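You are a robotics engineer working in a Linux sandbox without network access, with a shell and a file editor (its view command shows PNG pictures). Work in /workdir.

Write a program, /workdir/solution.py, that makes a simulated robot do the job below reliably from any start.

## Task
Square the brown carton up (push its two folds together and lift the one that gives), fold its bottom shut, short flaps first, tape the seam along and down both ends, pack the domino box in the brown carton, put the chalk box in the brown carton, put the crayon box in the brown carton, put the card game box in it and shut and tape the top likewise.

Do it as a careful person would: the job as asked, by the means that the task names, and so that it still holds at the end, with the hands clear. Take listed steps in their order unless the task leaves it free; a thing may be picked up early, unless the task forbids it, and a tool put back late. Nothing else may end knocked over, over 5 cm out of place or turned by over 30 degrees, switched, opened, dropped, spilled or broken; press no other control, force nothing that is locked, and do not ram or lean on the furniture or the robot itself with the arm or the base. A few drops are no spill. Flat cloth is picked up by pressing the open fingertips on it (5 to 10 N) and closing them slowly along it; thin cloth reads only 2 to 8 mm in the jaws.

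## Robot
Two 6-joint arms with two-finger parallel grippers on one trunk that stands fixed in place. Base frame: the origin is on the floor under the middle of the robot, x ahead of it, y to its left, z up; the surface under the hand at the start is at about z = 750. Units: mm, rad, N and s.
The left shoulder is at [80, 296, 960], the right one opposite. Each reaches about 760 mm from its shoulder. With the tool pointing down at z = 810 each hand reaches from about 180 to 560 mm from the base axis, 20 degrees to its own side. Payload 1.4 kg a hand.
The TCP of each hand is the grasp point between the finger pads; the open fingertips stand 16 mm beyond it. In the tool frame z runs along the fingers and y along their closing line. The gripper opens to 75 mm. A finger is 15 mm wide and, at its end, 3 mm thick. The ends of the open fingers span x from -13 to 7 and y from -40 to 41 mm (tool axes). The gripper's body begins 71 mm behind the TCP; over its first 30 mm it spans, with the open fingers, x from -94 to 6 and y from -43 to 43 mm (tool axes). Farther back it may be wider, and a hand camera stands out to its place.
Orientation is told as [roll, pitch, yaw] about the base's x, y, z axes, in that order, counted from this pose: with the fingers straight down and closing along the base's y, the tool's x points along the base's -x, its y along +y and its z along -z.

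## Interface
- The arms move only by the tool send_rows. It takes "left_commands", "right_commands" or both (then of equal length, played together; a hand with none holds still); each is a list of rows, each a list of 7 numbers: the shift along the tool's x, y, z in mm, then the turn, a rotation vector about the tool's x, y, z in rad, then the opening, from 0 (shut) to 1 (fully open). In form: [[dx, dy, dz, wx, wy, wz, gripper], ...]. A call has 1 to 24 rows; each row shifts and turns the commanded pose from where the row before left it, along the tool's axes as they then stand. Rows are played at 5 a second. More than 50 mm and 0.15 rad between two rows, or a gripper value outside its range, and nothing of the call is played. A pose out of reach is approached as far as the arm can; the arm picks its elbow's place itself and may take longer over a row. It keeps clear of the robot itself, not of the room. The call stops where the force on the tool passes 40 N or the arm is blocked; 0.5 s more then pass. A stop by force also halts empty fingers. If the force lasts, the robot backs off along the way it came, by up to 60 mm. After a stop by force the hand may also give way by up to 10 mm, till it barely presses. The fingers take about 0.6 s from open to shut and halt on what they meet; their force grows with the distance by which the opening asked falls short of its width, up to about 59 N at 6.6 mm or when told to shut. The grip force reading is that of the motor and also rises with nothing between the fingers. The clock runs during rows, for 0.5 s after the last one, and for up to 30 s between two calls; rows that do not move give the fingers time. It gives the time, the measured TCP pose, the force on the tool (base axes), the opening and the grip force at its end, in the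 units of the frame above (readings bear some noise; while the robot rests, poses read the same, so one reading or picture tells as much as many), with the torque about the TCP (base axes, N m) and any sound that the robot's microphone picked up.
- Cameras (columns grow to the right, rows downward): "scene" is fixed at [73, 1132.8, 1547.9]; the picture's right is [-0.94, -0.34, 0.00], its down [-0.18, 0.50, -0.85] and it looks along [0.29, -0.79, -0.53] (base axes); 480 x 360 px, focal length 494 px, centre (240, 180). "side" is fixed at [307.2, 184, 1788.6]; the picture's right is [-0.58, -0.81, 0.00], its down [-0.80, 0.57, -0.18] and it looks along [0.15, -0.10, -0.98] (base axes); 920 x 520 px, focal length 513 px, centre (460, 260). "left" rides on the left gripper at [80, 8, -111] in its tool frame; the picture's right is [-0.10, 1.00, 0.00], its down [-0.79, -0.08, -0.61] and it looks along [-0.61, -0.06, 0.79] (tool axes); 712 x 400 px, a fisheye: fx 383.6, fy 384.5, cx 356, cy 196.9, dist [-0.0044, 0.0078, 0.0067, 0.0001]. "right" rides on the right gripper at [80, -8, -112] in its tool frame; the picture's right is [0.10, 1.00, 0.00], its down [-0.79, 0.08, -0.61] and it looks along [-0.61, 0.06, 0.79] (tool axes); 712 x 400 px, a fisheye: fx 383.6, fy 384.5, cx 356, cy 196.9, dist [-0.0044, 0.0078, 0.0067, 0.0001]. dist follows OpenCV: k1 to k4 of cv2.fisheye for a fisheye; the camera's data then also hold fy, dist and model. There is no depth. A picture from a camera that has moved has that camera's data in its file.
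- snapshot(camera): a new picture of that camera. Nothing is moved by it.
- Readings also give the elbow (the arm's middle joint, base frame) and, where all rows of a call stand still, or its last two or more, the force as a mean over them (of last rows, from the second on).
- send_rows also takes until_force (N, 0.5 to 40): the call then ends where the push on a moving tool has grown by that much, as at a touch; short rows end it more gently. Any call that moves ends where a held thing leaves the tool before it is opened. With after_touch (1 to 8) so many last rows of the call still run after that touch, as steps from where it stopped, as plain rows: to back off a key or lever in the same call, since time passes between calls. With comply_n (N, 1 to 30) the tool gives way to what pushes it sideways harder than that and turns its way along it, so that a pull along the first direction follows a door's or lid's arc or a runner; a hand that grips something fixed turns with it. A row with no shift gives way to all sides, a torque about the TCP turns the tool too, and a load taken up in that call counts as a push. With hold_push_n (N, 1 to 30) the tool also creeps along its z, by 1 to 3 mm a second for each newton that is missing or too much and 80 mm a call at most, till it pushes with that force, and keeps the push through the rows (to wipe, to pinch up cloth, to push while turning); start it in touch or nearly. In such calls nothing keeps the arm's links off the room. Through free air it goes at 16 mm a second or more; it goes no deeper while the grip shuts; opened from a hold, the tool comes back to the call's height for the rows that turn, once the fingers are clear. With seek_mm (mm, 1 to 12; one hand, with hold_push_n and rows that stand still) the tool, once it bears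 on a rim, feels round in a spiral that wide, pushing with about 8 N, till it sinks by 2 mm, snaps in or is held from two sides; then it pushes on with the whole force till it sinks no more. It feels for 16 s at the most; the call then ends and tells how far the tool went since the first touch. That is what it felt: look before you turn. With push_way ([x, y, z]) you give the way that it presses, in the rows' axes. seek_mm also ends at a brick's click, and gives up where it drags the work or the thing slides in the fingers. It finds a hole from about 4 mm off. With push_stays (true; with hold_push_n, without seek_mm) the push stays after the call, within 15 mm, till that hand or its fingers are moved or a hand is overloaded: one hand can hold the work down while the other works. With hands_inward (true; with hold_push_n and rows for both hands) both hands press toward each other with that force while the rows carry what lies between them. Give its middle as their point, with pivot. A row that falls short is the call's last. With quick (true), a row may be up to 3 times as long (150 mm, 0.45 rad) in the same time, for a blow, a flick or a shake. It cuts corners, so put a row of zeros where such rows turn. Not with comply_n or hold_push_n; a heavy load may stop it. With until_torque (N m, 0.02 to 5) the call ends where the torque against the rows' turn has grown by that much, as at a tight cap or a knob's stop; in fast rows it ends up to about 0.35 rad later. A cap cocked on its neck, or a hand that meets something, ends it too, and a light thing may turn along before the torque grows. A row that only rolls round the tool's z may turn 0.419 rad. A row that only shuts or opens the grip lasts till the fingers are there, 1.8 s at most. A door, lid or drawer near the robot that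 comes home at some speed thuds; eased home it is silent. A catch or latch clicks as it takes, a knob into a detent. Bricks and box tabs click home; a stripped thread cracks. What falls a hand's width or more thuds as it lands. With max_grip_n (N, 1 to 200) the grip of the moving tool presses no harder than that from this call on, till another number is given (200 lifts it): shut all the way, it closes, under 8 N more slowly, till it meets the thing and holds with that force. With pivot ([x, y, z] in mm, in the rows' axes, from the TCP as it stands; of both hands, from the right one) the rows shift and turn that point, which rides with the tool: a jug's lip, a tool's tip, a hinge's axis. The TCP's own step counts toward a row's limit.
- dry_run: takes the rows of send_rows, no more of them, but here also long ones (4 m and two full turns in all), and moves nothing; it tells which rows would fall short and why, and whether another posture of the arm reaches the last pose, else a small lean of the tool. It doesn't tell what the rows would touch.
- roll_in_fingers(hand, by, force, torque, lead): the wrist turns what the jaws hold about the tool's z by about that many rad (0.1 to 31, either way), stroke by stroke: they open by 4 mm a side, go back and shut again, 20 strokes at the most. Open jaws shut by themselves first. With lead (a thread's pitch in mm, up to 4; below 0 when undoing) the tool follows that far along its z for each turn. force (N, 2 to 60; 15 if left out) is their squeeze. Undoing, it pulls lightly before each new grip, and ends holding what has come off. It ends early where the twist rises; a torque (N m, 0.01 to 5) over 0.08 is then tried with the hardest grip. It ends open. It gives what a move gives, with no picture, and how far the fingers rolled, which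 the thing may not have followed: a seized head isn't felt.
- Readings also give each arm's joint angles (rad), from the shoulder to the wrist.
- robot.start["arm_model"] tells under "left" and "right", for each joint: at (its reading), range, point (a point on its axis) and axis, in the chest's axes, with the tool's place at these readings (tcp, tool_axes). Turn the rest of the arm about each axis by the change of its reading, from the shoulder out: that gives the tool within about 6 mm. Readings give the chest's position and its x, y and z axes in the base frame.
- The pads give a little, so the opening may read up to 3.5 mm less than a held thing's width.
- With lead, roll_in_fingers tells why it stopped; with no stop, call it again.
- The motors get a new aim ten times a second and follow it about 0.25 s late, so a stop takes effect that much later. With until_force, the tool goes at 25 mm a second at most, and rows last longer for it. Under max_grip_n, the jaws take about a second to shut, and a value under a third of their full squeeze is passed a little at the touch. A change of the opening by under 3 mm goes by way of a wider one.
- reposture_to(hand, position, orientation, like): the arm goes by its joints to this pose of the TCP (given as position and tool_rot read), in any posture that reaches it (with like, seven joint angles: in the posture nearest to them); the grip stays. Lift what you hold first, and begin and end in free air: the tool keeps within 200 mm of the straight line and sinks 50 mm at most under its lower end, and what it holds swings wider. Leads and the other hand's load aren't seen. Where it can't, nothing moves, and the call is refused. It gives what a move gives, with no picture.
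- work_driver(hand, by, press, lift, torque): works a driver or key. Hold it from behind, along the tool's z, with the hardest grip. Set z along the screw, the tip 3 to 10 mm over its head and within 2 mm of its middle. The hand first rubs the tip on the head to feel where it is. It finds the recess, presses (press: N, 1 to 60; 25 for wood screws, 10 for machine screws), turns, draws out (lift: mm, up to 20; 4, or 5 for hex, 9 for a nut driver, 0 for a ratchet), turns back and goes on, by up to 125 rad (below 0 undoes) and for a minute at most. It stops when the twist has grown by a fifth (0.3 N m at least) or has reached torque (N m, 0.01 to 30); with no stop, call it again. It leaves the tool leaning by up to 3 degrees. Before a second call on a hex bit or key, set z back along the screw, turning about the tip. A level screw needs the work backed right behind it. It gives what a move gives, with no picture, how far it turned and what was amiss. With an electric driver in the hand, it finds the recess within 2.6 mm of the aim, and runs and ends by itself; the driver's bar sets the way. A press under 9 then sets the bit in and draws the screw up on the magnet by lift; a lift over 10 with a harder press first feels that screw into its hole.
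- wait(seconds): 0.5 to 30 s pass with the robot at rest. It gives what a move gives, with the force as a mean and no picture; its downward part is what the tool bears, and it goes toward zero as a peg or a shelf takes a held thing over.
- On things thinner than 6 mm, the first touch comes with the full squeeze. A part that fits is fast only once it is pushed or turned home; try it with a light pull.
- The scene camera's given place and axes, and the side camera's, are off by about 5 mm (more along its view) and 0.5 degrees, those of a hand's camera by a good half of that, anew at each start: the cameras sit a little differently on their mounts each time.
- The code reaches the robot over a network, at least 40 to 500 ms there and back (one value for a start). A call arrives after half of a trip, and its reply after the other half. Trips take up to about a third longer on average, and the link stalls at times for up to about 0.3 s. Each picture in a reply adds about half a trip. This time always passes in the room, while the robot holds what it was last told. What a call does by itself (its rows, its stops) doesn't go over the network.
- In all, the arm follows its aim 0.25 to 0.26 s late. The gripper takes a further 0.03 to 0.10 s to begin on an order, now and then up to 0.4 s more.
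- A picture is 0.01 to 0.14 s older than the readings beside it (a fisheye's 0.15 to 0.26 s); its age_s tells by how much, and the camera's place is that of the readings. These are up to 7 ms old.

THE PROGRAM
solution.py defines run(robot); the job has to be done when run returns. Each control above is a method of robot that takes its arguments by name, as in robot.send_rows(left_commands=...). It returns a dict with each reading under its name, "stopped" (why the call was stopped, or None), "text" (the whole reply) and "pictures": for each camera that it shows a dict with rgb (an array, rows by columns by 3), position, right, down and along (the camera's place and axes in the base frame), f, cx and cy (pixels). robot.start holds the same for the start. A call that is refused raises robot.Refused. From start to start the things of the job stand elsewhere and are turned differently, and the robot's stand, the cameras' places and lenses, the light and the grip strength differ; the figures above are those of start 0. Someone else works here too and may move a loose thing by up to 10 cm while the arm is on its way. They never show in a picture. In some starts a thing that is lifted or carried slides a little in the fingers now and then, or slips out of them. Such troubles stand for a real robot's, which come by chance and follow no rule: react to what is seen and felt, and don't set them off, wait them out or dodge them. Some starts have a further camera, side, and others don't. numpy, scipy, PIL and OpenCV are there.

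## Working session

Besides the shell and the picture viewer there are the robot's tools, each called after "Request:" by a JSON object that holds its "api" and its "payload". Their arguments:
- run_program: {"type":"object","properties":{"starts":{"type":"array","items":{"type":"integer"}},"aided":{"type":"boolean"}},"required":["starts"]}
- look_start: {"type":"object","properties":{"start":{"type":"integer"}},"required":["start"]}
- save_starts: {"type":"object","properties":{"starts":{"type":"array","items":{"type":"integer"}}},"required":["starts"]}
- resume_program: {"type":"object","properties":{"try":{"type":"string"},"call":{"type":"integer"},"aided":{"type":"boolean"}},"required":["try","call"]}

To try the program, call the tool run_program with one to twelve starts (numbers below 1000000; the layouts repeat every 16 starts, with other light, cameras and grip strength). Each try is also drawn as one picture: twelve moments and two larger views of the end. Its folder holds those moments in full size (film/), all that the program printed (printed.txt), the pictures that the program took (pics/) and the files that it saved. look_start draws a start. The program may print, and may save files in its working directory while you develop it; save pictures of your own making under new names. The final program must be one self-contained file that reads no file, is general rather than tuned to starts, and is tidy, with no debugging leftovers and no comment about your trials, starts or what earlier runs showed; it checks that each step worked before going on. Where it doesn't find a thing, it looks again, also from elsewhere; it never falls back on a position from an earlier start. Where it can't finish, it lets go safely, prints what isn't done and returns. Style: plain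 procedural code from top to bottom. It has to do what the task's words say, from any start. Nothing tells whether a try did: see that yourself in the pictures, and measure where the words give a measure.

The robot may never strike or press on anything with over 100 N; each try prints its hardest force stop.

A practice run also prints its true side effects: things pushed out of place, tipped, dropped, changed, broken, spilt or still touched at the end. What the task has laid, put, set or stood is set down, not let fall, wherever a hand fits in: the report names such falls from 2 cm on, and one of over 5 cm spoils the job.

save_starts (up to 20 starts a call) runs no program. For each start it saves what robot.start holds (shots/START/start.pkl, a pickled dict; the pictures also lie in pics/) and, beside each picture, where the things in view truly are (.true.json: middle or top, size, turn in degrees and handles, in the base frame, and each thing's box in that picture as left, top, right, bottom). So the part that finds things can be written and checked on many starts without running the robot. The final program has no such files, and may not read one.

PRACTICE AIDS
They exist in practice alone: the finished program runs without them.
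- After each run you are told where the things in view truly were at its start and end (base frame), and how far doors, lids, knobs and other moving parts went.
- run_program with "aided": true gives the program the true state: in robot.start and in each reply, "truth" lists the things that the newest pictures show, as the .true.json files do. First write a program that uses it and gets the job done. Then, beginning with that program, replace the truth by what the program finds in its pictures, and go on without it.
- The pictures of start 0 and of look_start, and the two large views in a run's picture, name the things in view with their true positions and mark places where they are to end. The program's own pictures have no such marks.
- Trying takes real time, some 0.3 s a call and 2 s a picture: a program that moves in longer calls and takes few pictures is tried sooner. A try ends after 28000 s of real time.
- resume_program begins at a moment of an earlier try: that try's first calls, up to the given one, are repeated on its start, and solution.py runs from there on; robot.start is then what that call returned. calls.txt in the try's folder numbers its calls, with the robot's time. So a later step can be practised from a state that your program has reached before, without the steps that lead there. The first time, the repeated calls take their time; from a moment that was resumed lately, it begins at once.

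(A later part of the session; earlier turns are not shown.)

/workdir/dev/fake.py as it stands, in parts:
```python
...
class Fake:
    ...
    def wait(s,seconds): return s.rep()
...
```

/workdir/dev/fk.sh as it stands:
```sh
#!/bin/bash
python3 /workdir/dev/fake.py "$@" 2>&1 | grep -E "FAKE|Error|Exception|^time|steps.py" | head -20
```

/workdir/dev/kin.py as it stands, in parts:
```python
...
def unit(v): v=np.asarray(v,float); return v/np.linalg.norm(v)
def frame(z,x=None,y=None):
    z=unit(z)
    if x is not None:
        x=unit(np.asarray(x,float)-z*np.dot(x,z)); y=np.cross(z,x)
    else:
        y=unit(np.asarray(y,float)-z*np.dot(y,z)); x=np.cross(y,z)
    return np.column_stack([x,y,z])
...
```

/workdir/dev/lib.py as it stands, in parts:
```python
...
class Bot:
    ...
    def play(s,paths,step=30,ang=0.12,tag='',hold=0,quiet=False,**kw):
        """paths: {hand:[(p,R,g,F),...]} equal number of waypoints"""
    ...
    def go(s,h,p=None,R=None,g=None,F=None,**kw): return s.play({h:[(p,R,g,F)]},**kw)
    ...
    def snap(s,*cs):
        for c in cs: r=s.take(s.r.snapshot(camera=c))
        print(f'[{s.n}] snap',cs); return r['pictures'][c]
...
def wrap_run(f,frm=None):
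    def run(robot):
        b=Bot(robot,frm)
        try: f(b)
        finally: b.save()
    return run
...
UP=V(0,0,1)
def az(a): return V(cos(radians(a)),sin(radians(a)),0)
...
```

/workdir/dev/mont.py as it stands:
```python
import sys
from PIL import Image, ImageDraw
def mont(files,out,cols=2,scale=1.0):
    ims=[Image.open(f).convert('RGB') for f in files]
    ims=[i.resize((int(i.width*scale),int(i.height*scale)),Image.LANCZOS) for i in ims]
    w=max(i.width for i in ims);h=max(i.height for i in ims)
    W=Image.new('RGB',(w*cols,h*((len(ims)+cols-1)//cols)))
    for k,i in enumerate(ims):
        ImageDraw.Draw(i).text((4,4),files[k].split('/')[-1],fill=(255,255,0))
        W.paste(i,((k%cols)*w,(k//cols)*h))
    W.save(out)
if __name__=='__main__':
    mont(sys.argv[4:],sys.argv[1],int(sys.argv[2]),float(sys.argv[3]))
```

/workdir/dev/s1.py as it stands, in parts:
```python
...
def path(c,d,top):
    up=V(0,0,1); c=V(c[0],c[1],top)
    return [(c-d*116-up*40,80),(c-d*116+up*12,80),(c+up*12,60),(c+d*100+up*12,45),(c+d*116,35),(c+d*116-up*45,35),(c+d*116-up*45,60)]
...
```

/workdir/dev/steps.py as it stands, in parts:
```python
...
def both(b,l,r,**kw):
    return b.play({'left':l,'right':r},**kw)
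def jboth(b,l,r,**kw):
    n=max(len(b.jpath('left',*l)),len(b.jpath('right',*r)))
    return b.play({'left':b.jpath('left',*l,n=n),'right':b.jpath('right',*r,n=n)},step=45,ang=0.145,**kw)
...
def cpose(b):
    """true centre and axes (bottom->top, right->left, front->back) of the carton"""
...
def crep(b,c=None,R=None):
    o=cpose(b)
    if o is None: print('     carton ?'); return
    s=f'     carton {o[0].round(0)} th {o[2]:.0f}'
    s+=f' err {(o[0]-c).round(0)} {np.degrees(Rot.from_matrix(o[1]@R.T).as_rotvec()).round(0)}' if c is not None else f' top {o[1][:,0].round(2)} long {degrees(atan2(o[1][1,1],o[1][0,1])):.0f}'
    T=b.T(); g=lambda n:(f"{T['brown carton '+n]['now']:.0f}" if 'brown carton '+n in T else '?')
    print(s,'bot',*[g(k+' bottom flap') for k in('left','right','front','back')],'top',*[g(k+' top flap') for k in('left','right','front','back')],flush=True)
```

Request:
{"api": "resume_program", "payload": {"try": "019_start14", "call": 21, "aided": true}}

```text
start 14: the program ran to its end; ended at 70 s after 14 calls; force stops 0; side effects: none; picture: runs/023_start14/film.png
truly, at the start (base frame, mm): domino box middle [502.0, 206.0, 777.0], turned 116.0 degrees; brown carton inside top [345.0, 30.0, 832.0], turned -90.0 degrees; chalk box middle [300.0, -275.0, 774.0], turned 2.0 degrees; crayon box middle [313.0, 296.0, 773.0], turned -127.0 degrees; card game box middle [499.0, -278.0, 771.0], turned -105.0 degrees; brown carton back bottom flap middle [304.0, -110.0, 770.0], turned to 0.0 degrees (shut 90.0, open 0.0); brown carton left bottom flap middle [308.0, 60.0, 767.0], turned to 0.0 degrees (shut 90.0, open 0.0); brown carton back wall middle [390.0, -110.0, 770.0], turned to 178.0 degrees (shut 90.0, open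 0.0); brown carton left wall middle [390.0, 60.0, 767.0], turned to 2.0 degrees (shut 90.0, open 0.0); brown carton front bottom flap middle [304.0, 30.0, 761.0], turned to 0.0 degrees (shut 90.0, open 0.0); black work board middle [390.0, -40.0, 754.0], turned -90.0 degrees; brown carton back top flap middle [476.0, -110.0, 770.0], turned to 0.0 degrees (shut 90.0, open 0.0); brown carton left top flap middle [472.0, 60.0, 767.0], turned to 0.0 degrees (shut 90.0, open 0.0); brown carton front top flap middle [476.0, 30.0, 761.0], turned to 0.0 degrees (shut 90.0, open 0.0); base tier left door middle [368.0, 434.0, 871.0], turned to 0.0 degrees (shut 0.0, open 150.0); red tape gun middle [398.0, -400.0, 788.0], turned 0.0 degrees
truly, at the end (base frame, mm): brown carton middle [311.0, -3.0, 880.0], turned -81.0 degrees; domino box middle [502.0, 206.0, 777.0], turned 116.0 degrees; brown carton inside top [382.0, 9.0, 925.0], turned -81.0 degrees; chalk box middle [300.0, -275.0, 774.0], turned 2.0 degrees; crayon box middle [313.0, 296.0, 773.0], turned -127.0 degrees; card game box middle [499.0, -278.0, 771.0], turned -105.0 degrees; brown carton right wall middle [399.0, -103.0, 880.0], turned to 80.5 degrees (shut 90.0, open 0.0); brown carton left wall middle [367.0, 98.0, 880.0], turned to 80.5 degrees (shut 90.0, open 0.0); brown carton right bottom flap middle [399.0, -103.0, 963.0], turned to -0.0 degrees (shut 90.0, open 0.0); brown carton left bottom flap middle [367.0, 98.0, 963.0], turned to 0.0 degrees (shut 90.0, open 0.0); brown carton left top flap middle [367.0, 97.0, 798.0], turned to 1.3 degrees (shut 90.0, open 0.0); brown carton right top flap middle [399.0, -103.0, 798.0], turned to -0.0 degrees (shut 90.0, open 0.0); brown carton back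 wall middle [455.0, -3.0, 880.0], turned to 99.5 degrees (shut 90.0, open 0.0); brown carton back bottom flap middle [455.0, -3.0, 967.0], turned to 0.0 degrees (shut 90.0, open 0.0); black work board middle [390.0, -40.0, 754.0], turned -90.0 degrees; brown carton front bottom flap middle [311.0, -3.0, 967.0], turned to 0.1 degrees (shut 90.0, open 0.0)
truly, parts that move: brown carton back bottom flap turns from 90 (shut) to 0 (open) degrees: 0 at the start, 0 to 0 on the way, 0 at the end; brown carton left bottom flap turns from 90 (shut) to 0 (open) degrees: 0 at the start, 0 to 0 on the way, 0 at the end; brown carton back wall turns from 90 (shut) to 0 (open) degrees: 178 at the start, 90.7 to 178 on the way, 99.5 at the end; brown carton left wall turns from 90 (shut) to 0 (open) degrees: 2 at the start, 2 to 89.3 on the way, 80.5 at the end; brown carton front bottom flap turns from 90 (shut) to 0 (open) degrees: 0 at the start, 0 to 0.1 on the way, 0.1 at the end; brown carton back top flap turns from 90 (shut) to 0 (open) degrees: 0 at the start, 0 to 0 on the way, 0 at the end; brown carton left top flap turns from 90 (shut) to 0 (open) degrees: 0 at the start, 0 to 1.3 on the way, 1.3 at the end; brown carton front top flap turns from 90 (shut) to 0 (open) degrees: 0 at the start, 0 to 0.1 on the way, 0.1 at the end
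[24 t=55.8]  l p=(369,125,836) d=(-3,1,2) dr=(-0,-0,-1) F=(1.7,-8.9,-0.7) w=70.1 | r p=(374,-116,836) d=(3,-1,1) dr=(0,-1,0) F=(0.2,6.6,-0.4) w=0.0 
     carton [393.   6. 833.] th 89 err [2. 1. 1.] [ 0. -0.  1.] bot 0 -0 0 0 top 1 -0 0 ?
[25 t=57.0]  l p=(368,124,864) d=(-3,-0,-3) dr=(0,1,-0) F=(0.8,-6.5,0.6) w=70.1 | r p=(376,-117,867) d=(5,-3,-1) dr=(-0,-0,-1) F=(0.0,6.9,0.5) w=0.0 
     carton [393.   5. 861.] th 88 err [ 2. -0. -4.] [-1.  1.  2.] bot 0 -0 0 0 top 1 -0 ? ?
[26 t=58.3]  l p=(367,124,896) d=(-6,0,-5) dr=(0,1,-0) F=(1.4,-7.4,0.6) w=70.1 | r p=(376,-117,897) d=(4,-2,-4) dr=(-1,-0,-1) F=(-1.1,5.3,1.0) w=0.0 
     carton [390.   5. 884.] th 86 err [-1.  0. -9.] [-2.  1.  3.] bot 0 -0 0 0 top 1 -0 ? ?
[27 t=59.7]  l p=(369,123,920) d=(-6,1,-8) dr=(1,1,-0) F=(0.7,-6.2,1.0) w=70.1 | r p=(377,-117,921) d=(2,-1,-6) dr=(-1,-0,-1) F=(-1.1,4.9,1.6) w=0.0 
     carton [388.   3. 902.] th 84 err [ -3.   0. -13.] [-4.  1.  4.] bot 0 -0 0 0 top 1 -0 ? 0
[28 t=61.1]  l p=(373,122,939) d=(-5,1,-5) dr=(1,0,-0) F=(1.5,-7.2,0.6) w=70.1 | r p=(382,-118,939) d=(3,-1,-5) dr=(-1,-1,-0) F=(-1.4,4.8,1.4) w=0.0 
     carton [387.   3. 917.] th 83 err [ -3.   0. -11.] [-4.  0.  5.] bot 0 -0 0 0 top 1 -0 ? 0
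[29 t=62.5]  l p=(377,121,945) d=(-6,1,-5) dr=(1,1,-1) F=(1.2,-6.2,0.9) w=70.2 | r p=(385,-118,946) d=(2,-1,-4) dr=(-1,-1,-0) F=(-1.3,5.5,1.3) w=0.0 
     carton [385.   1. 920.] th 83 err [ -5.  -1. -12.] [-5.  0.  6.] bot 0 -0 0 0 top 1 -0 ? 0
[30 t=63.9]  l p=(382,121,942) d=(-6,1,-4) dr=(1,0,-1) F=(1.3,-6.6,0.8) w=70.2 | r p=(390,-119,943) d=(2,-1,-3) dr=(-1,-1,0) F=(-0.5,6.1,1.0) w=0.0 
     carton [384.  -0. 916.] th 83 err [ -6.  -1. -10.] [-5.  0.  8.] bot 0 -0 0 0 top 1 -0 ? 0
[31 t=65.2]  l p=(386,119,928) d=(-6,-0,-3) dr=(1,1,-1) F=(1.7,-6.1,0.5) w=70.2 | r p=(396,-120,928) d=(3,-1,-3) dr=(-1,-1,0) F=(-1.5,6.0,1.4) w=0.0 
     carton [383.  -2. 902.] th 83 err [-7. -2. -9.] [-5.  0. 10.] bot 0 -0 0 0 top 1 -0 ? 0
[32 t=67.8]  l p=(391,118,905) d=(-2,-1,8) dr=(-1,1,0) F=(1.5,-1.7,-2.1) w=70.2 | r p=(397,-123,898) d=(4,-4,1) dr=(-1,-1,-0) F=(-0.5,3.9,-0.3) w=0.0 
     carton [384.  -3. 881.] th 80 err [-6. -3.  3.] [-0.  0. 10.] bot 0 -0 0 0 top 1 -0 ? ?
     carton [383.  -3. 880.] th 80 err [-7. -3.  3.] [ 0. -0.  9.] bot 0 -0 0 0 top 1 -0 ? ?
[35] snap ('scene',)
     carton [383.  -3. 880.] th 80 top [ 0.  0. -1.] long 99 bot 0 -0 0 0 top 1 -0 ? ?
```

```bash
cd /workdir; cat >> dev/steps.py <<'E'
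def standing(b):
    """centre (z: hinge of the upper short flaps), long axis to the left, direction of the short walls (away from robot)"""
    c,R,th=cpose(b); e=unit(R[:,1]*V(1,1,0)); w=R@V(0,-cos(radians(th)),sin(radians(th)))
    if e[1]<0: e=-e
    w=unit(w*V(1,1,0)); w=w if np.cross(w,e)[2]>0 else -w
    return c+UP*47,e,w
def on_short(c,e,w,h,phi,lean,r=50,off=0,F=0):
    s=1 if h=='left' else -1; n=-s*np.cross(UP,w); a=radians(phi)
    nrm=-n*cos(a)+UP*sin(a)
    p=c+s*e*101.7+(UP*cos(a)+n*sin(a))*r+nrm*(2+off)
    R=frame(n*sin(radians(lean))-UP*cos(radians(lean)),x=n+UP*0.5)
    return (p-R[:,2]*16-R[:,0]*5*max(0,1-phi/90),R,0,-nrm*F)
E
cat > solution.py <<'E'
import sys; sys.path.insert(0,'/workdir/dev')
from steps import *
def main(b):
    c,e,w=V(383,-3,927),az(99),az(-0.5)
    def P(*a,**k): return [on_short(c,e,w,h,*a,**k) for h in BASE]
    def mv(way,**kw): return both(b,[w[0] for w in way],[w[1] for w in way],**kw)
    jboth(b,*[w[:3] for w in P(0,50,off=40)],quiet=True)
    mv([P(0,50,off=5),P(20,48),P(45,42)],step=12,hold=1); crep(b)
    mv([P(70,36),P(90,30)],step=12,hold=1); crep(b)
    b.snap('scene','left'); crep(b)
    mv([P(70,36),P(45,42),P(20,48),P(0,50)],step=15,hold=1); crep(b)
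    b.wait(5); crep(b)
    mv([P(20,48),P(45,42),P(70,36),P(90,30),P(110,22)],step=12,hold=1); crep(b)
    mv([P(90,30),P(70,36),P(45,42),P(20,48)],step=15,hold=1); crep(b)
    b.snap('scene'); crep(b)
run=wrap_run(main,('023_start14',35))
E
dev/fk.sh 023_start14 35
```

```text
time 13.6
```

Request:
{"api": "resume_program", "payload": {"try": "023_start14", "call": 35, "aided": true}}

```text
start 14: the program ran to its end; ended at 89 s after 10 calls; force stops 0; side effects: none; picture: runs/024_start14/film.png
truly, at the start (base frame, mm): domino box middle [502.0, 206.0, 777.0], turned 116.0 degrees; brown carton inside top [345.0, 30.0, 832.0], turned -90.0 degrees; chalk box middle [300.0, -275.0, 774.0], turned 2.0 degrees; crayon box middle [313.0, 296.0, 773.0], turned -127.0 degrees; card game box middle [499.0, -278.0, 771.0], turned -105.0 degrees; brown carton back bottom flap middle [304.0, -110.0, 770.0], turned to 0.0 degrees (shut 90.0, open 0.0); brown carton left bottom flap middle [308.0, 60.0, 767.0], turned to 0.0 degrees (shut 90.0, open 0.0); brown carton back wall middle [390.0, -110.0, 770.0], turned to 178.0 degrees (shut 90.0, open 0.0); brown carton left wall middle [390.0, 60.0, 767.0], turned to 2.0 degrees (shut 90.0, open 0.0); brown carton front bottom flap middle [304.0, 30.0, 761.0], turned to 0.0 degrees (shut 90.0, open 0.0); black work board middle [390.0, -40.0, 754.0], turned -90.0 degrees; brown carton back top flap middle [476.0, -110.0, 770.0], turned to 0.0 degrees (shut 90.0, open 0.0); brown carton left top flap middle [472.0, 60.0, 767.0], turned to 0.0 degrees (shut 90.0, open 0.0); brown carton front top flap middle [476.0, 30.0, 761.0], turned to 0.0 degrees (shut 90.0, open 0.0); base tier left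 door middle [368.0, 434.0, 871.0], turned to 0.0 degrees (shut 0.0, open 150.0); red tape gun middle [398.0, -400.0, 788.0], turned 0.0 degrees
truly, at the end (base frame, mm): brown carton middle [319.0, -14.0, 880.0], turned -81.0 degrees; domino box middle [502.0, 206.0, 777.0], turned 116.0 degrees; brown carton inside top [389.0, -2.0, 925.0], turned -81.0 degrees; chalk box middle [300.0, -275.0, 774.0], turned 2.0 degrees; crayon box middle [313.0, 296.0, 773.0], turned -127.0 degrees; card game box middle [499.0, -278.0, 771.0], turned -105.0 degrees; brown carton right bottom flap middle [403.0, -79.0, 950.0], turned to 50.3 degrees (shut 90.0, open 0.0); brown carton left bottom flap middle [377.0, 68.0, 951.0], turned to 48.6 degrees (shut 90.0, open 0.0); brown carton right wall middle [406.0, -106.0, 880.0], turned to 87.2 degrees (shut 90.0, open 0.0); brown carton left wall middle [374.0, 95.0, 880.0], turned to 87.2 degrees (shut 90.0, open 0.0); brown carton front bottom flap middle [318.0, -14.0, 967.0], turned to -1.5 degrees (shut 90.0, open 0.0); brown carton back bottom flap middle [462.0, 3.0, 967.0], turned to -1.5 degrees (shut 90.0, open 0.0); brown carton back wall middle [461.0, 3.0, 880.0], turned to 92.8 degrees (shut 90.0, open 0.0); brown carton right top flap middle [406.0, -106.0, 798.0], turned to -0.0 degrees (shut 90.0, open 0.0); brown carton left top flap middle [374.0, 94.0, 798.0], turned to 1.3 degrees (shut 90.0, open 0.0); brown carton front top flap middle [320.0, -14.0, 794.0], turned to 2.4 degrees (shut 90.0, open 0.0)
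truly, parts that move: brown carton back bottom flap turns from 90 (shut) to 0 (open) degrees: 0 at the start, -4.9 to 0 on the way, -1.5 at the end; brown carton left bottom flap turns from 90 (shut) to 0 (open) degrees: 0 at the start, 0 to 96.4 on the way, 48.6 at the end; brown carton back wall turns from 90 (shut) to 0 (open) degrees: 178 at the start, 90.7 to 178 on the way, 92.8 at the end; brown carton left wall turns from 90 (shut) to 0 (open) degrees: 2 at the start, 2 to 89.3 on the way, 87.2 at the end; brown carton front bottom flap turns from 90 (shut) to 0 (open) degrees: 0 at the start, -4.7 to 0.1 on the way, -1.5 at the end; brown carton back top flap turns from 90 (shut) to 0 (open) degrees: 0 at the start, 0 to 8.7 on the way, 1.4 at the end; brown carton left top flap turns from 90 (shut) to 0 (open) degrees: 0 at the start, 0 to 1.3 on the way, 1.3 at the end; brown carton front top flap turns from 90 (shut) to 0 (open) degrees: 0 at the start, -0.1 to 2.4 on the way, 2.4 at the end
[37 t=74.2]  l p=(369,85,974) d=(2,9,0) dr=(0,0,1) F=(0.4,-5.0,-2.4) w=0.0 | r p=(403,-92,977) d=(4,-10,3) dr=(0,-0,-1) F=(0.5,5.4,-3.0) w=0.0 
     carton [386.  -3. 880.] th 81 top [-0. -0. -1.] long 99 bot 38 36 -4 -3 top 1 -0 -0 ?
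[38 t=75.8]  l p=(377,66,959) d=(10,10,16) dr=(-0,-3,2) F=(0.4,-8.6,-7.9) w=0.0 | r p=(409,-77,963) d=(10,-15,20) dr=(0,-2,-2) F=(1.6,10.4,-9.3) w=0.0 
     carton [394.  -6. 880.] th 85 top [-0. -0. -1.] long 99 bot 63 64 -5 -5 top 1 -0 ? 9
[40] snap ('scene', 'left')
     carton [394.  -6. 880.] th 85 top [-0. -0. -1.] long 99 bot 63 64 -5 -5 top 1 -0 ? 9
[41 t=78.4]  l p=(368,113,985) d=(1,-2,1) dr=(0,-0,0) F=(-0.8,1.0,0.4) w=0.0 | r p=(401,-120,985) d=(3,1,1) dr=(-0,-1,-0) F=(-0.5,-0.5,0.2) w=0.0 
     carton [387.  -5. 880.] th 86 top [-0. -0. -1.] long 99 bot 31 32 -2 -2 top 1 -0 ? 1
[42 t=84.0] wait l p=(368,114,985) d=(1,-1,1) dr=(0,-1,0) F=(-0.8,0.6,0.3) w=0.0 | r p=(401,-120,985) d=(3,1,1) dr=(-0,-0,-0) F=(-0.5,-0.5,0.2) w=0.0 
     carton [387.  -5. 880.] th 86 top [-0. -0. -1.] long 99 bot 31 32 -2 -2 top 1 -0 ? 1
[43 t=86.9]  l p=(372,56,940) d=(5,1,13) dr=(-1,-2,0) F=(0.1,-3.1,-4.9) w=0.0 | r p=(405,-64,942) d=(5,-2,16) dr=(1,-2,-0) F=(0.9,3.9,-5.9) w=0.0 
     carton [393.  -5. 880.] th 87 top [-0.  0. -1.] long 99 bot 96 100 -2 -2 top 1 -0 -0 ?
[44 t=89.3]  l p=(368,96,981) d=(1,-1,-1) dr=(1,-0,-0) F=(-0.6,0.9,0.9) w=0.0 | r p=(401,-101,981) d=(2,2,-1) dr=(-0,-0,0) F=(-0.6,-1.1,0.8) w=0.0 
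     carton [390.  -6. 880.] th 87 top [-0. -0. -1.] long 99 bot 49 50 -2 -2 top 1 -0 2 ?
[45] snap ('scene',)
     carton [390.  -6. 880.] th 87 top [-0. -0. -1.] long 99 bot 49 50 -2 -2 top 1 -0 2 ?
```

```bash
cd /workdir; ls runs/024_start14/pics; python3 dev/mont.py v/a.png 2 1.3 runs/024_start14/pics/*_scene.png runs/024_start14/pics/*_left.png
```

```text
049_scene.json
049_scene.png
054_scene.json
054_scene.png
055_left.json
055_left.png
062_scene.json
062_scene.png
```

View /workdir/v/a.png

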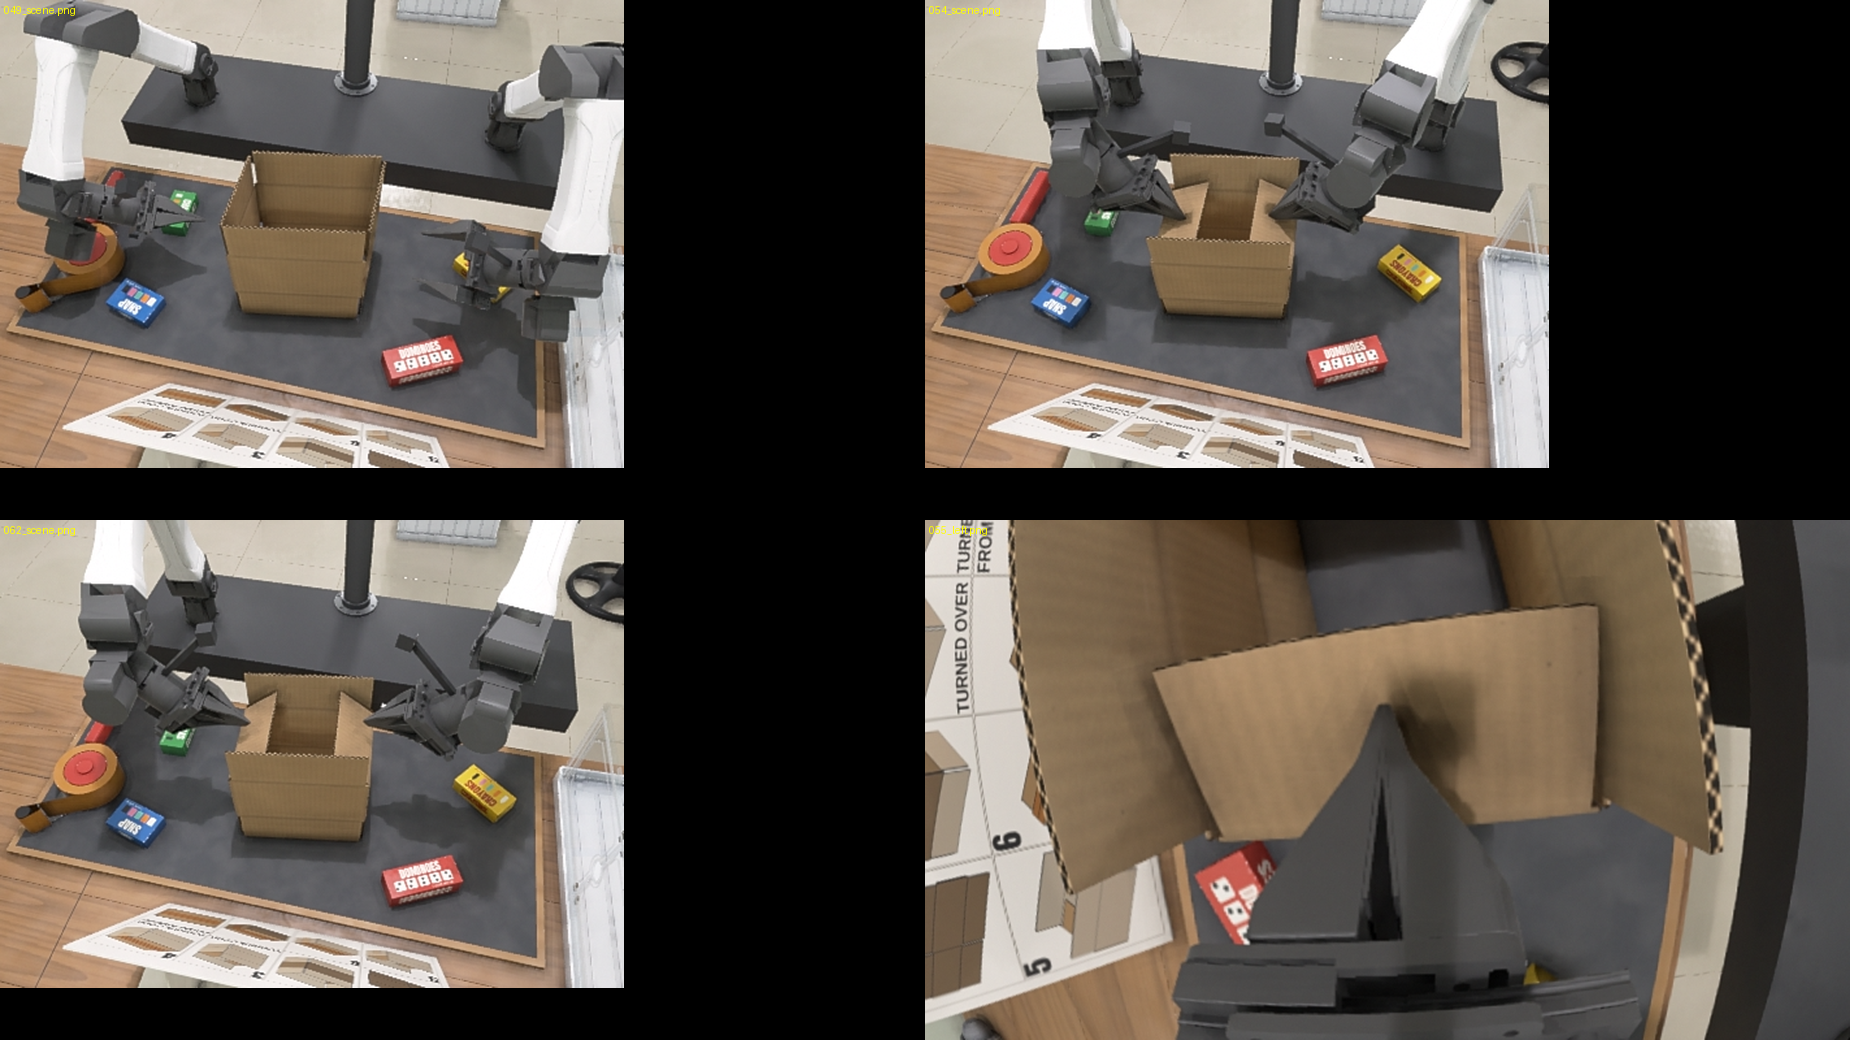

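```bash
cd /workdir; cat > solution.py <<'E'
import sys; sys.path.insert(0,'/workdir/dev')
from steps import *
def main(b):
    c,e,w=standing(b); print(c,e,w)
    def P(h,*a,**k): return on_short(c,e,w,h,*a,**k)
    b.go('right',*P('right',0,55,off=40),quiet=True)
    L=lambda *a,**k:P('left',*a,**k)
    up=[L(45,42),L(70,32,F=3),L(90,22,F=4),L(110,12,F=4)]
    dn=[L(110,12),L(90,22),L(70,32),L(45,42,off=5)]
    for t,F in((0,4),(0,4),(8,4),(0,10)):
        b.play({'left':up+[L(125,6,r=54,F=4),L(140,2,r=56,F=F)]},step=12,hold=1); crep(b)
        if t: b.wait(t); crep(b)
        b.play({'left':dn},step=15,hold=2,quiet=True); crep(b)
    b.wait(10); crep(b)
    b.wait(20); crep(b)
run=wrap_run(main,('024_start14',45))
E
dev/fk.sh 024_start14 45
```

```text
    if mg<0.0: raise Exception(f'unreachable {h} {tag} {mg:.2f}')
Exception: unreachable left  -0.18
```

```bash
cd /workdir; python3 - <<'E'
s=open('dev/steps.py').read()
s=s.replace("""x=n+UP*0.5)
    return (p-R[:,2]*16-R[:,0]*5*max(0,1-phi/90),R,0,-nrm*F)""","""x=-n-UP*0.5)
    return (p-R[:,2]*16+R[:,0]*np.interp(phi,[30,80],[10,-4]),R,0,-nrm*F)""")
open('dev/steps.py','w').write(s)
E
cat > solution.py <<'E'
import sys; sys.path.insert(0,'/workdir/dev')
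from steps import *
def main(b):
    c,e,w=V(383,-3,927),az(99),az(-0.5)
    def P(*a,**k): return [on_short(c,e,w,h,*a,**k) for h in BASE]
    def mv(way,**kw): return both(b,[w[0] for w in way],[w[1] for w in way],**kw)
    jboth(b,*[w[:3] for w in P(0,55,off=45)],quiet=True)
    mv([P(0,55,off=5),P(20,52,r=55,F=2),P(45,45,r=55,F=4)],step=12,hold=1); crep(b)
    up=[P(70,38,r=55,F=5),P(90,33,r=55,F=5),P(110,30,r=55,F=5)]
    dn=[P(110,30),P(90,33),P(70,38),P(45,45,off=5)]
    for t,F in((0,4),(8,4),(0,10)):
        mv(up+[P(125,28,r=55,F=4),P(140,28,r=55,F=F)],step=12,hold=1); crep(b)
        if t: b.wait(t); crep(b)
        if F==10: b.snap('scene')
        mv(dn,step=15,hold=2,quiet=True); crep(b)
    b.wait(10); crep(b)
    b.wait(20); crep(b)
run=wrap_run(main,('023_start14',35))
E
dev/fk.sh 023_start14 35
```

```text
time 29.300000000000004
```

Request:
{"api": "resume_program", "payload": {"try": "023_start14", "call": 35, "aided": true}}

```text
start 14: the program ran to its end; ended at 139 s after 13 calls; force stops 0; side effects: none; picture: runs/025_start14/film.png
truly, at the start (base frame, mm): domino box middle [502.0, 206.0, 777.0], turned 116.0 degrees; brown carton inside top [345.0, 30.0, 832.0], turned -90.0 degrees; chalk box middle [300.0, -275.0, 774.0], turned 2.0 degrees; crayon box middle [313.0, 296.0, 773.0], turned -127.0 degrees; card game box middle [499.0, -278.0, 771.0], turned -105.0 degrees; brown carton back bottom flap middle [304.0, -110.0, 770.0], turned to 0.0 degrees (shut 90.0, open 0.0); brown carton left bottom flap middle [308.0, 60.0, 767.0], turned to 0.0 degrees (shut 90.0, open 0.0); brown carton back wall middle [390.0, -110.0, 770.0], turned to 178.0 degrees (shut 90.0, open 0.0); brown carton left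 wall middle [390.0, 60.0, 767.0], turned to 2.0 degrees (shut 90.0, open 0.0); brown carton front bottom flap middle [304.0, 30.0, 761.0], turned to 0.0 degrees (shut 90.0, open 0.0); black work board middle [390.0, -40.0, 754.0], turned -90.0 degrees; brown carton back top flap middle [476.0, -110.0, 770.0], turned to 0.0 degrees (shut 90.0, open 0.0); brown carton left top flap middle [472.0, 60.0, 767.0], turned to 0.0 degrees (shut 90.0, open 0.0); brown carton front top flap middle [476.0, 30.0, 761.0], turned to 0.0 degrees (shut 90.0, open 0.0); base tier left door middle [368.0, 434.0, 871.0], turned to 0.0 degrees (shut 0.0, open 150.0); red tape gun middle [398.0, -400.0, 788.0], turned 0.0 degrees
truly, at the end (base frame, mm): brown carton middle [321.0, -15.0, 880.0], turned -82.0 degrees; domino box middle [502.0, 206.0, 777.0], turned 116.0 degrees; brown carton inside top [392.0, -4.0, 925.0], turned -82.0 degrees; chalk box middle [300.0, -275.0, 774.0], turned 2.0 degrees; crayon box middle [313.0, 296.0, 773.0], turned -127.0 degrees; card game box middle [499.0, -278.0, 771.0], turned -105.0 degrees; brown carton right bottom flap middle [404.0, -73.0, 921.0], turned to 99.5 degrees (shut 90.0, open 0.0); brown carton left bottom flap middle [381.0, 58.0, 922.0], turned to 98.9 degrees (shut 90.0, open 0.0); brown carton right wall middle [407.0, -108.0, 880.0], turned to 87.2 degrees (shut 90.0, open 0.0); brown carton left wall middle [377.0, 93.0, 880.0], turned to 87.2 degrees (shut 90.0, open 0.0); brown carton front bottom flap middle [320.0, -15.0, 967.0], turned to -1.5 degrees (shut 90.0, open 0.0); brown carton back bottom flap middle [464.0, 0.0, 967.0], turned to -1.3 degrees (shut 90.0, open 0.0); brown carton back wall middle [464.0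, 0.0, 880.0], turned to 92.8 degrees (shut 90.0, open 0.0); brown carton right top flap middle [407.0, -108.0, 798.0], turned to -0.0 degrees (shut 90.0, open 0.0); brown carton left top flap middle [377.0, 93.0, 798.0], turned to 1.3 degrees (shut 90.0, open 0.0); brown carton back top flap middle [461.0, 0.0, 794.0], turned to 4.2 degrees (shut 90.0, open 0.0)
truly, parts that move: brown carton back bottom flap turns from 90 (shut) to 0 (open) degrees: 0 at the start, -3.9 to 0 on the way, -1.3 at the end; brown carton left bottom flap turns from 90 (shut) to 0 (open) degrees: 0 at the start, 0 to 153.2 on the way, 98.9 at the end; brown carton back wall turns from 90 (shut) to 0 (open) degrees: 178 at the start, 92.6 to 178 on the way, 92.8 at the end; brown carton left wall turns from 90 (shut) to 0 (open) degrees: 2 at the start, 2 to 87.4 on the way, 87.2 at the end; brown carton front bottom flap turns from 90 (shut) to 0 (open) degrees: 0 at the start, -4 to 0.1 on the way, -1.5 at the end; brown carton back top flap turns from 90 (shut) to 0 (open) degrees: 0 at the start, 0 to 7.3 on the way, 4.2 at the end; brown carton left top flap turns from 90 (shut) to 0 (open) degrees: 0 at the start, 0 to 1.3 on the way, 1.3 at the end; brown carton front top flap turns from 90 (shut) to 0 (open) degrees: 0 at the start, 0 to 1.2 on the way, 0.6 at the end
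[38 t=80.0]  l p=(365,87,970) d=(-2,12,-4) dr=(2,1,1) F=(0.3,-5.9,-3.8) w=0.0 | r p=(401,-92,972) d=(2,-11,-2) dr=(-2,-0,-1) F=(-0.1,5.5,-3.6) w=0.0 
     carton [384.  -3. 880.] th 81 top [ 0. -0. -1.] long 99 bot 38 37 -4 -4 top 1 -0 ? 1
[39 t=82.8]  l p=(375,68,909) d=(8,3,7) dr=(0,-2,1) F=(-0.7,1.2,-5.7) w=0.0 | r p=(402,-78,906) d=(2,-7,4) dr=(-1,-0,-1) F=(0.1,-1.1,-4.8) w=0.0 
     carton [392.  -9. 880.] th 87 top [-0. -0. -1.] long 99 bot 137 142 -1 -1 top 1 -0 ? 7
     carton [392. -10. 880.] th 87 top [-0. -0. -1.] long 99 bot 71 74 -1 -1 top 1 -0 ? 5
[41 t=88.8]  l p=(367,67,900) d=(-0,3,-2) dr=(1,0,0) F=(-0.2,2.4,-2.0) w=0.0 | r p=(396,-77,896) d=(-4,-7,-7) dr=(-2,1,-0) F=(0.2,-2.2,-1.1) w=0.0 
     carton [392.  -8. 880.] th 87 top [-0. -0. -1.] long 99 bot 144 149 -1 -1 top 1 -0 1 ?
[42 t=97.4] wait l p=(367,68,900) d=(-0,3,-2) dr=(1,0,0) F=(-0.2,2.4,-1.9) w=0.0 | r p=(395,-78,895) d=(-4,-7,-7) dr=(-2,2,-0) F=(0.1,-2.2,-0.8) w=0.0 
     carton [392.  -8. 880.] th 87 top [-0.  0. -1.] long 99 bot 145 150 -1 -1 top 1 -0 1 ?
     carton [392.  -8. 880.] th 87 top [ 0.  0. -1.] long 99 bot 95 96 -1 -1 top 1 -0 ? 5
[44 t=104.1]  l p=(364,76,897) d=(-3,12,-5) dr=(4,1,1) F=(-0.1,5.1,-6.1) w=0.0 | r p=(391,-87,893) d=(-8,-16,-9) dr=(-5,2,-0) F=(0.2,-4.6,-4.7) w=0.0 
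     carton [392.  -8. 880.] th 87 top [-0. -0. -1.] long 99 bot 153 156 -2 -1 top 1 -0 1 ?
[45] snap ('scene',)
     carton [392.  -7. 880.] th 87 top [-0.  0. -1.] long 99 bot 99 100 -2 -1 top 1 -0 ? 4
[47 t=118.2] wait l p=(367,82,971) d=(-0,-0,-3) dr=(0,-0,0) F=(-0.7,1.0,1.6) w=0.0 | r p=(399,-89,971) d=(0,-0,-3) dr=(-0,0,-0) F=(-0.3,-0.6,1.1) w=0.0 
     carton [392.  -7. 880.] th 87 top [-0.  0. -1.] long 99 bot 99 100 -2 -1 top 1 -0 ? 4
[48 t=138.8] wait l p=(367,83,971) d=(-0,0,-3) dr=(0,-0,0) F=(-0.7,0.9,1.5) w=0.0 | r p=(399,-89,971) d=(-0,-1,-3) dr=(-0,0,-0) F=(-0.3,-0.5,1.1) w=0.0 
     carton [392.  -7. 880.] th 87 top [-0.  0. -1.] long 99 bot 99 100 -2 -1 top 1 -0 ? 4
```

```bash
cd /workdir; for r in 011_start3 012_start14 013_start14 014_start14 015_start14 016_start14 017_start14 018_start14; do echo $r: $(ls runs/$r/pics | grep png | tr '\n' ' '); done; cat runs/013_start14/solution.py; cat runs/018_start14/solution.py; cat dev/s1.py
```

```text
011_start3: 045_scene.png 054_scene.png
012_start14: 000_left.png 000_right.png 000_scene.png 000_side.png 002_side.png 008_scene.png 015_right.png 016_side.png
013_start14: 018_side.png 027_left.png 028_scene.png 036_left.png
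014_start14: 033_left.png 038_left.png 039_scene.png
015_start14: 036_left.png 038_left.png 039_scene.png
016_start14: 039_left.png 041_left.png 042_scene.png
017_start14: 043_scene.png
018_start14: 044_scene.png 053_left.png 061_left.png 070_left.png 071_side.png
import sys; sys.path.insert(0,'/workdir/dev')
from lib import *
def main(b):
    G=Rz(radians(49)); roller=V(411,-410,786)+G@V(141,-50,0)
    g1=grip_in_gun(15,1)
    p,R=tool_of(roller,G,g1)
    b.go('right',p-R[:,2]*60,R,quiet=True); b.go('right',p-UP*3,R,step=15,hold=2); b.grip('right',0,hold=1); gunstate(b)
    b.by('right',(0,0,120),step=20,hold=1); gunstate(b)
    d=az(135); G=gun_axes(d,45); r0=V(440,-130,767)
    b.play({'right':b.jpath('right',*tool_of(r0+UP*90,G,g1),n=16),'left':b.jpath('left',*look('left',r0,(430,90,850)),n=16)},step=45,ang=0.145,hold=2)
    b.snap('left','scene'); gunstate(b)
    print(gun_of(*b.pose('right'),g1)[0])
    for dz in (40,25,15,5,-5,-15):
        b.go('right',*tool_of(r0+UP*dz,G,g1),step=10,hold=2); gunstate(b); print(gun_of(*b.pose('right'),g1)[0])
    b.snap('left')
run=wrap_run(main,('012_start14',14))
import sys; sys.path.insert(0,'/workdir/dev')
from lib import *
def main(b):
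    g1=grip_in_gun(15,1); g1=(Rz(radians(-4))@(g1[0]-V(-195,32,0))+V(-195,32,0),Rz(radians(-4))@g1[1]); hold_gun(g1)
    D=Rot.from_rotvec(np.radians([-2.5,-1.3,1])).as_matrix().T; g1=(D@(g1[0]-V(-195,32,0))+V(-195,32,0),D@g1[1])
    d=az(135); r0=V(470,-90,767+12.5)
    def mv(way,step=30,hold=2,**kw): b.play({'right':gun_path(b,g1,way)},step=step,hold=hold,quiet=True,**kw); gunrep(b,g1)
    b.jgo('left',*look('left',r0+d*30,(540,200,920)),quiet=True)
    for pitch,sg in ((25,1),(75,1),(45,-1)):
        G=gun_axes(d,pitch); r=r0+(d*50 if sg<0 else 0)
        mv([(r+UP*25,G)])
        mv([(r,G),(r,G,(0,0,-14))],6,hold=10)
        mv([(r+sg*d*50,G,(0,0,-10))],6)
        mv([(r+sg*d*60+UP*25,G)],8)
        b.snap('left')
    b.snap('side')
run=wrap_run(main,('016_start14',32))
from kin import *
import itertools
def toolpose(roller,d,pitch,beta,flip,gx=-200):
    # d: travel direction (horizontal); n nose
    up=V(0,0,1); c,s=cos(radians(pitch)),sin(radians(pitch))
    n=-d*c-up*s; u=up*c-d*s; gz=np.cross(n,u)
    b=radians(beta); z=-gz*cos(b)+n*sin(b); x=(-n*cos(b)-gz*sin(b))*(1 if not flip else -1)
    return roller+n*gx+u*32, frame(z,x=x)
def path(c,d,top):
    up=V(0,0,1); c=V(c[0],c[1],top)
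    return [(c-d*116-up*40,80),(c-d*116+up*12,80),(c+up*12,60),(c+d*100+up*12,45),(c+d*116,35),(c+d*116-up*45,35),(c+d*116-up*45,60)]
if __name__=='__main__':
  for flip in (0,1):
    for beta in (-30,-15,0,15,30,45):
        best=[]
        for cx,cy,az in itertools.product((350,400,450,500),(-150,-75,0,75,150),range(0,360,15)):
            d=V(cos(radians(az)),sin(radians(az)),0); m=9
            for top in (930,860):
                for r,p in path((cx,cy),d,top):
                    m=min(m,ik('right',*toolpose(r,d,p,beta,flip))[1])
                    if m<-0.3: break
                if m<-0.3: break
            best.append((round(m,2),cx,cy,az))
        best.sort(reverse=True); print(flip,beta,[tuple(map(float,x)) for x in best[:4]],sum(b[0]>0.05 for b in best))
```

View /workdir/runs/018_start14/film.png

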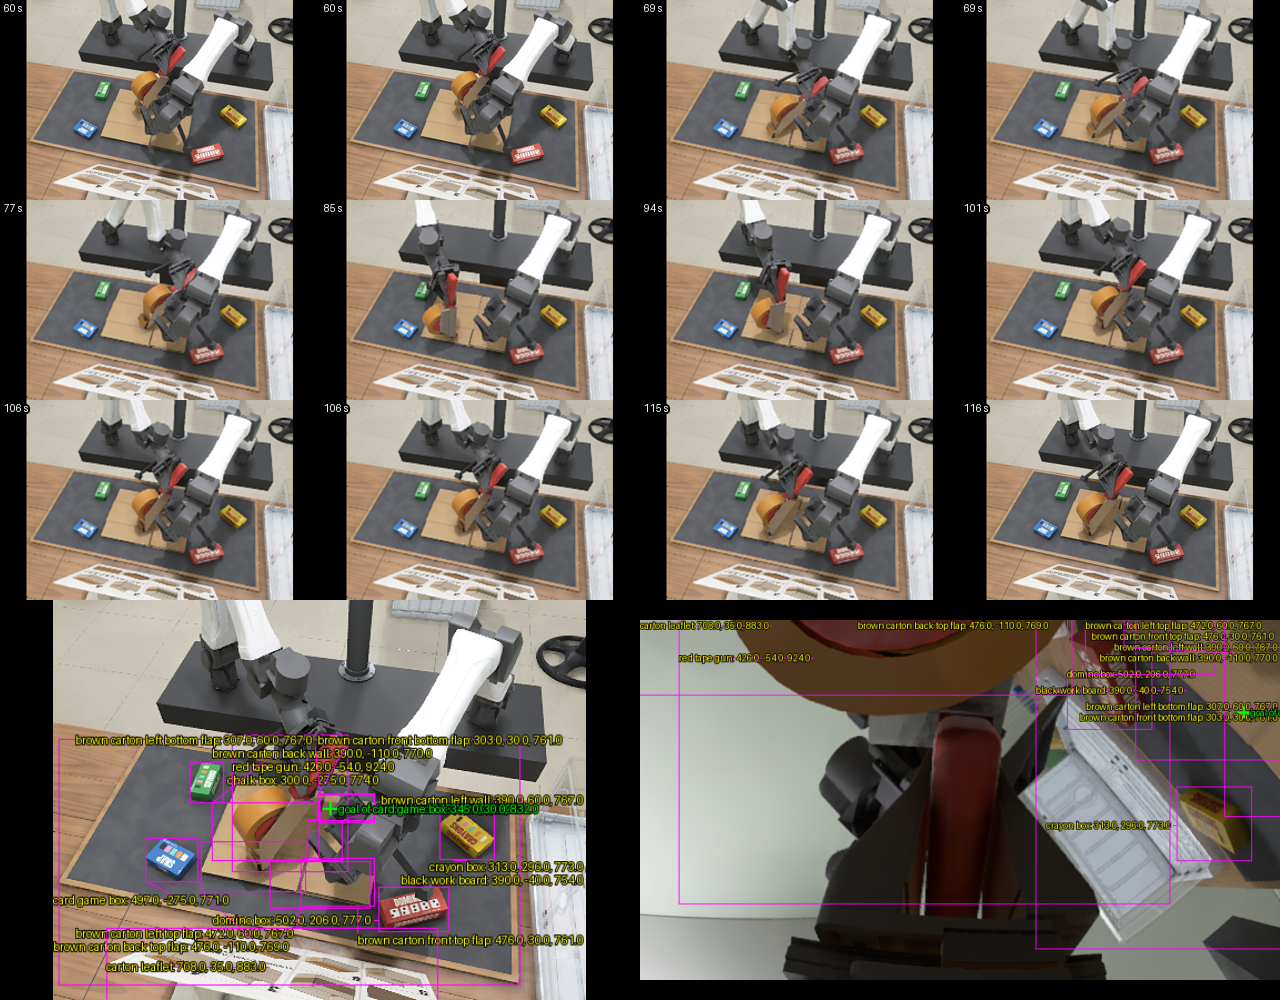

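```bash
cd /workdir; python3 dev/mont.py v/a.png 2 1.2 runs/013_start14/pics/027_left.png runs/013_start14/pics/036_left.png runs/016_start14/pics/041_left.png runs/018_start14/pics/053_left.png runs/012_start14/pics/015_right.png runs/018_start14/pics/061_left.png
```

```text
(no output)
```

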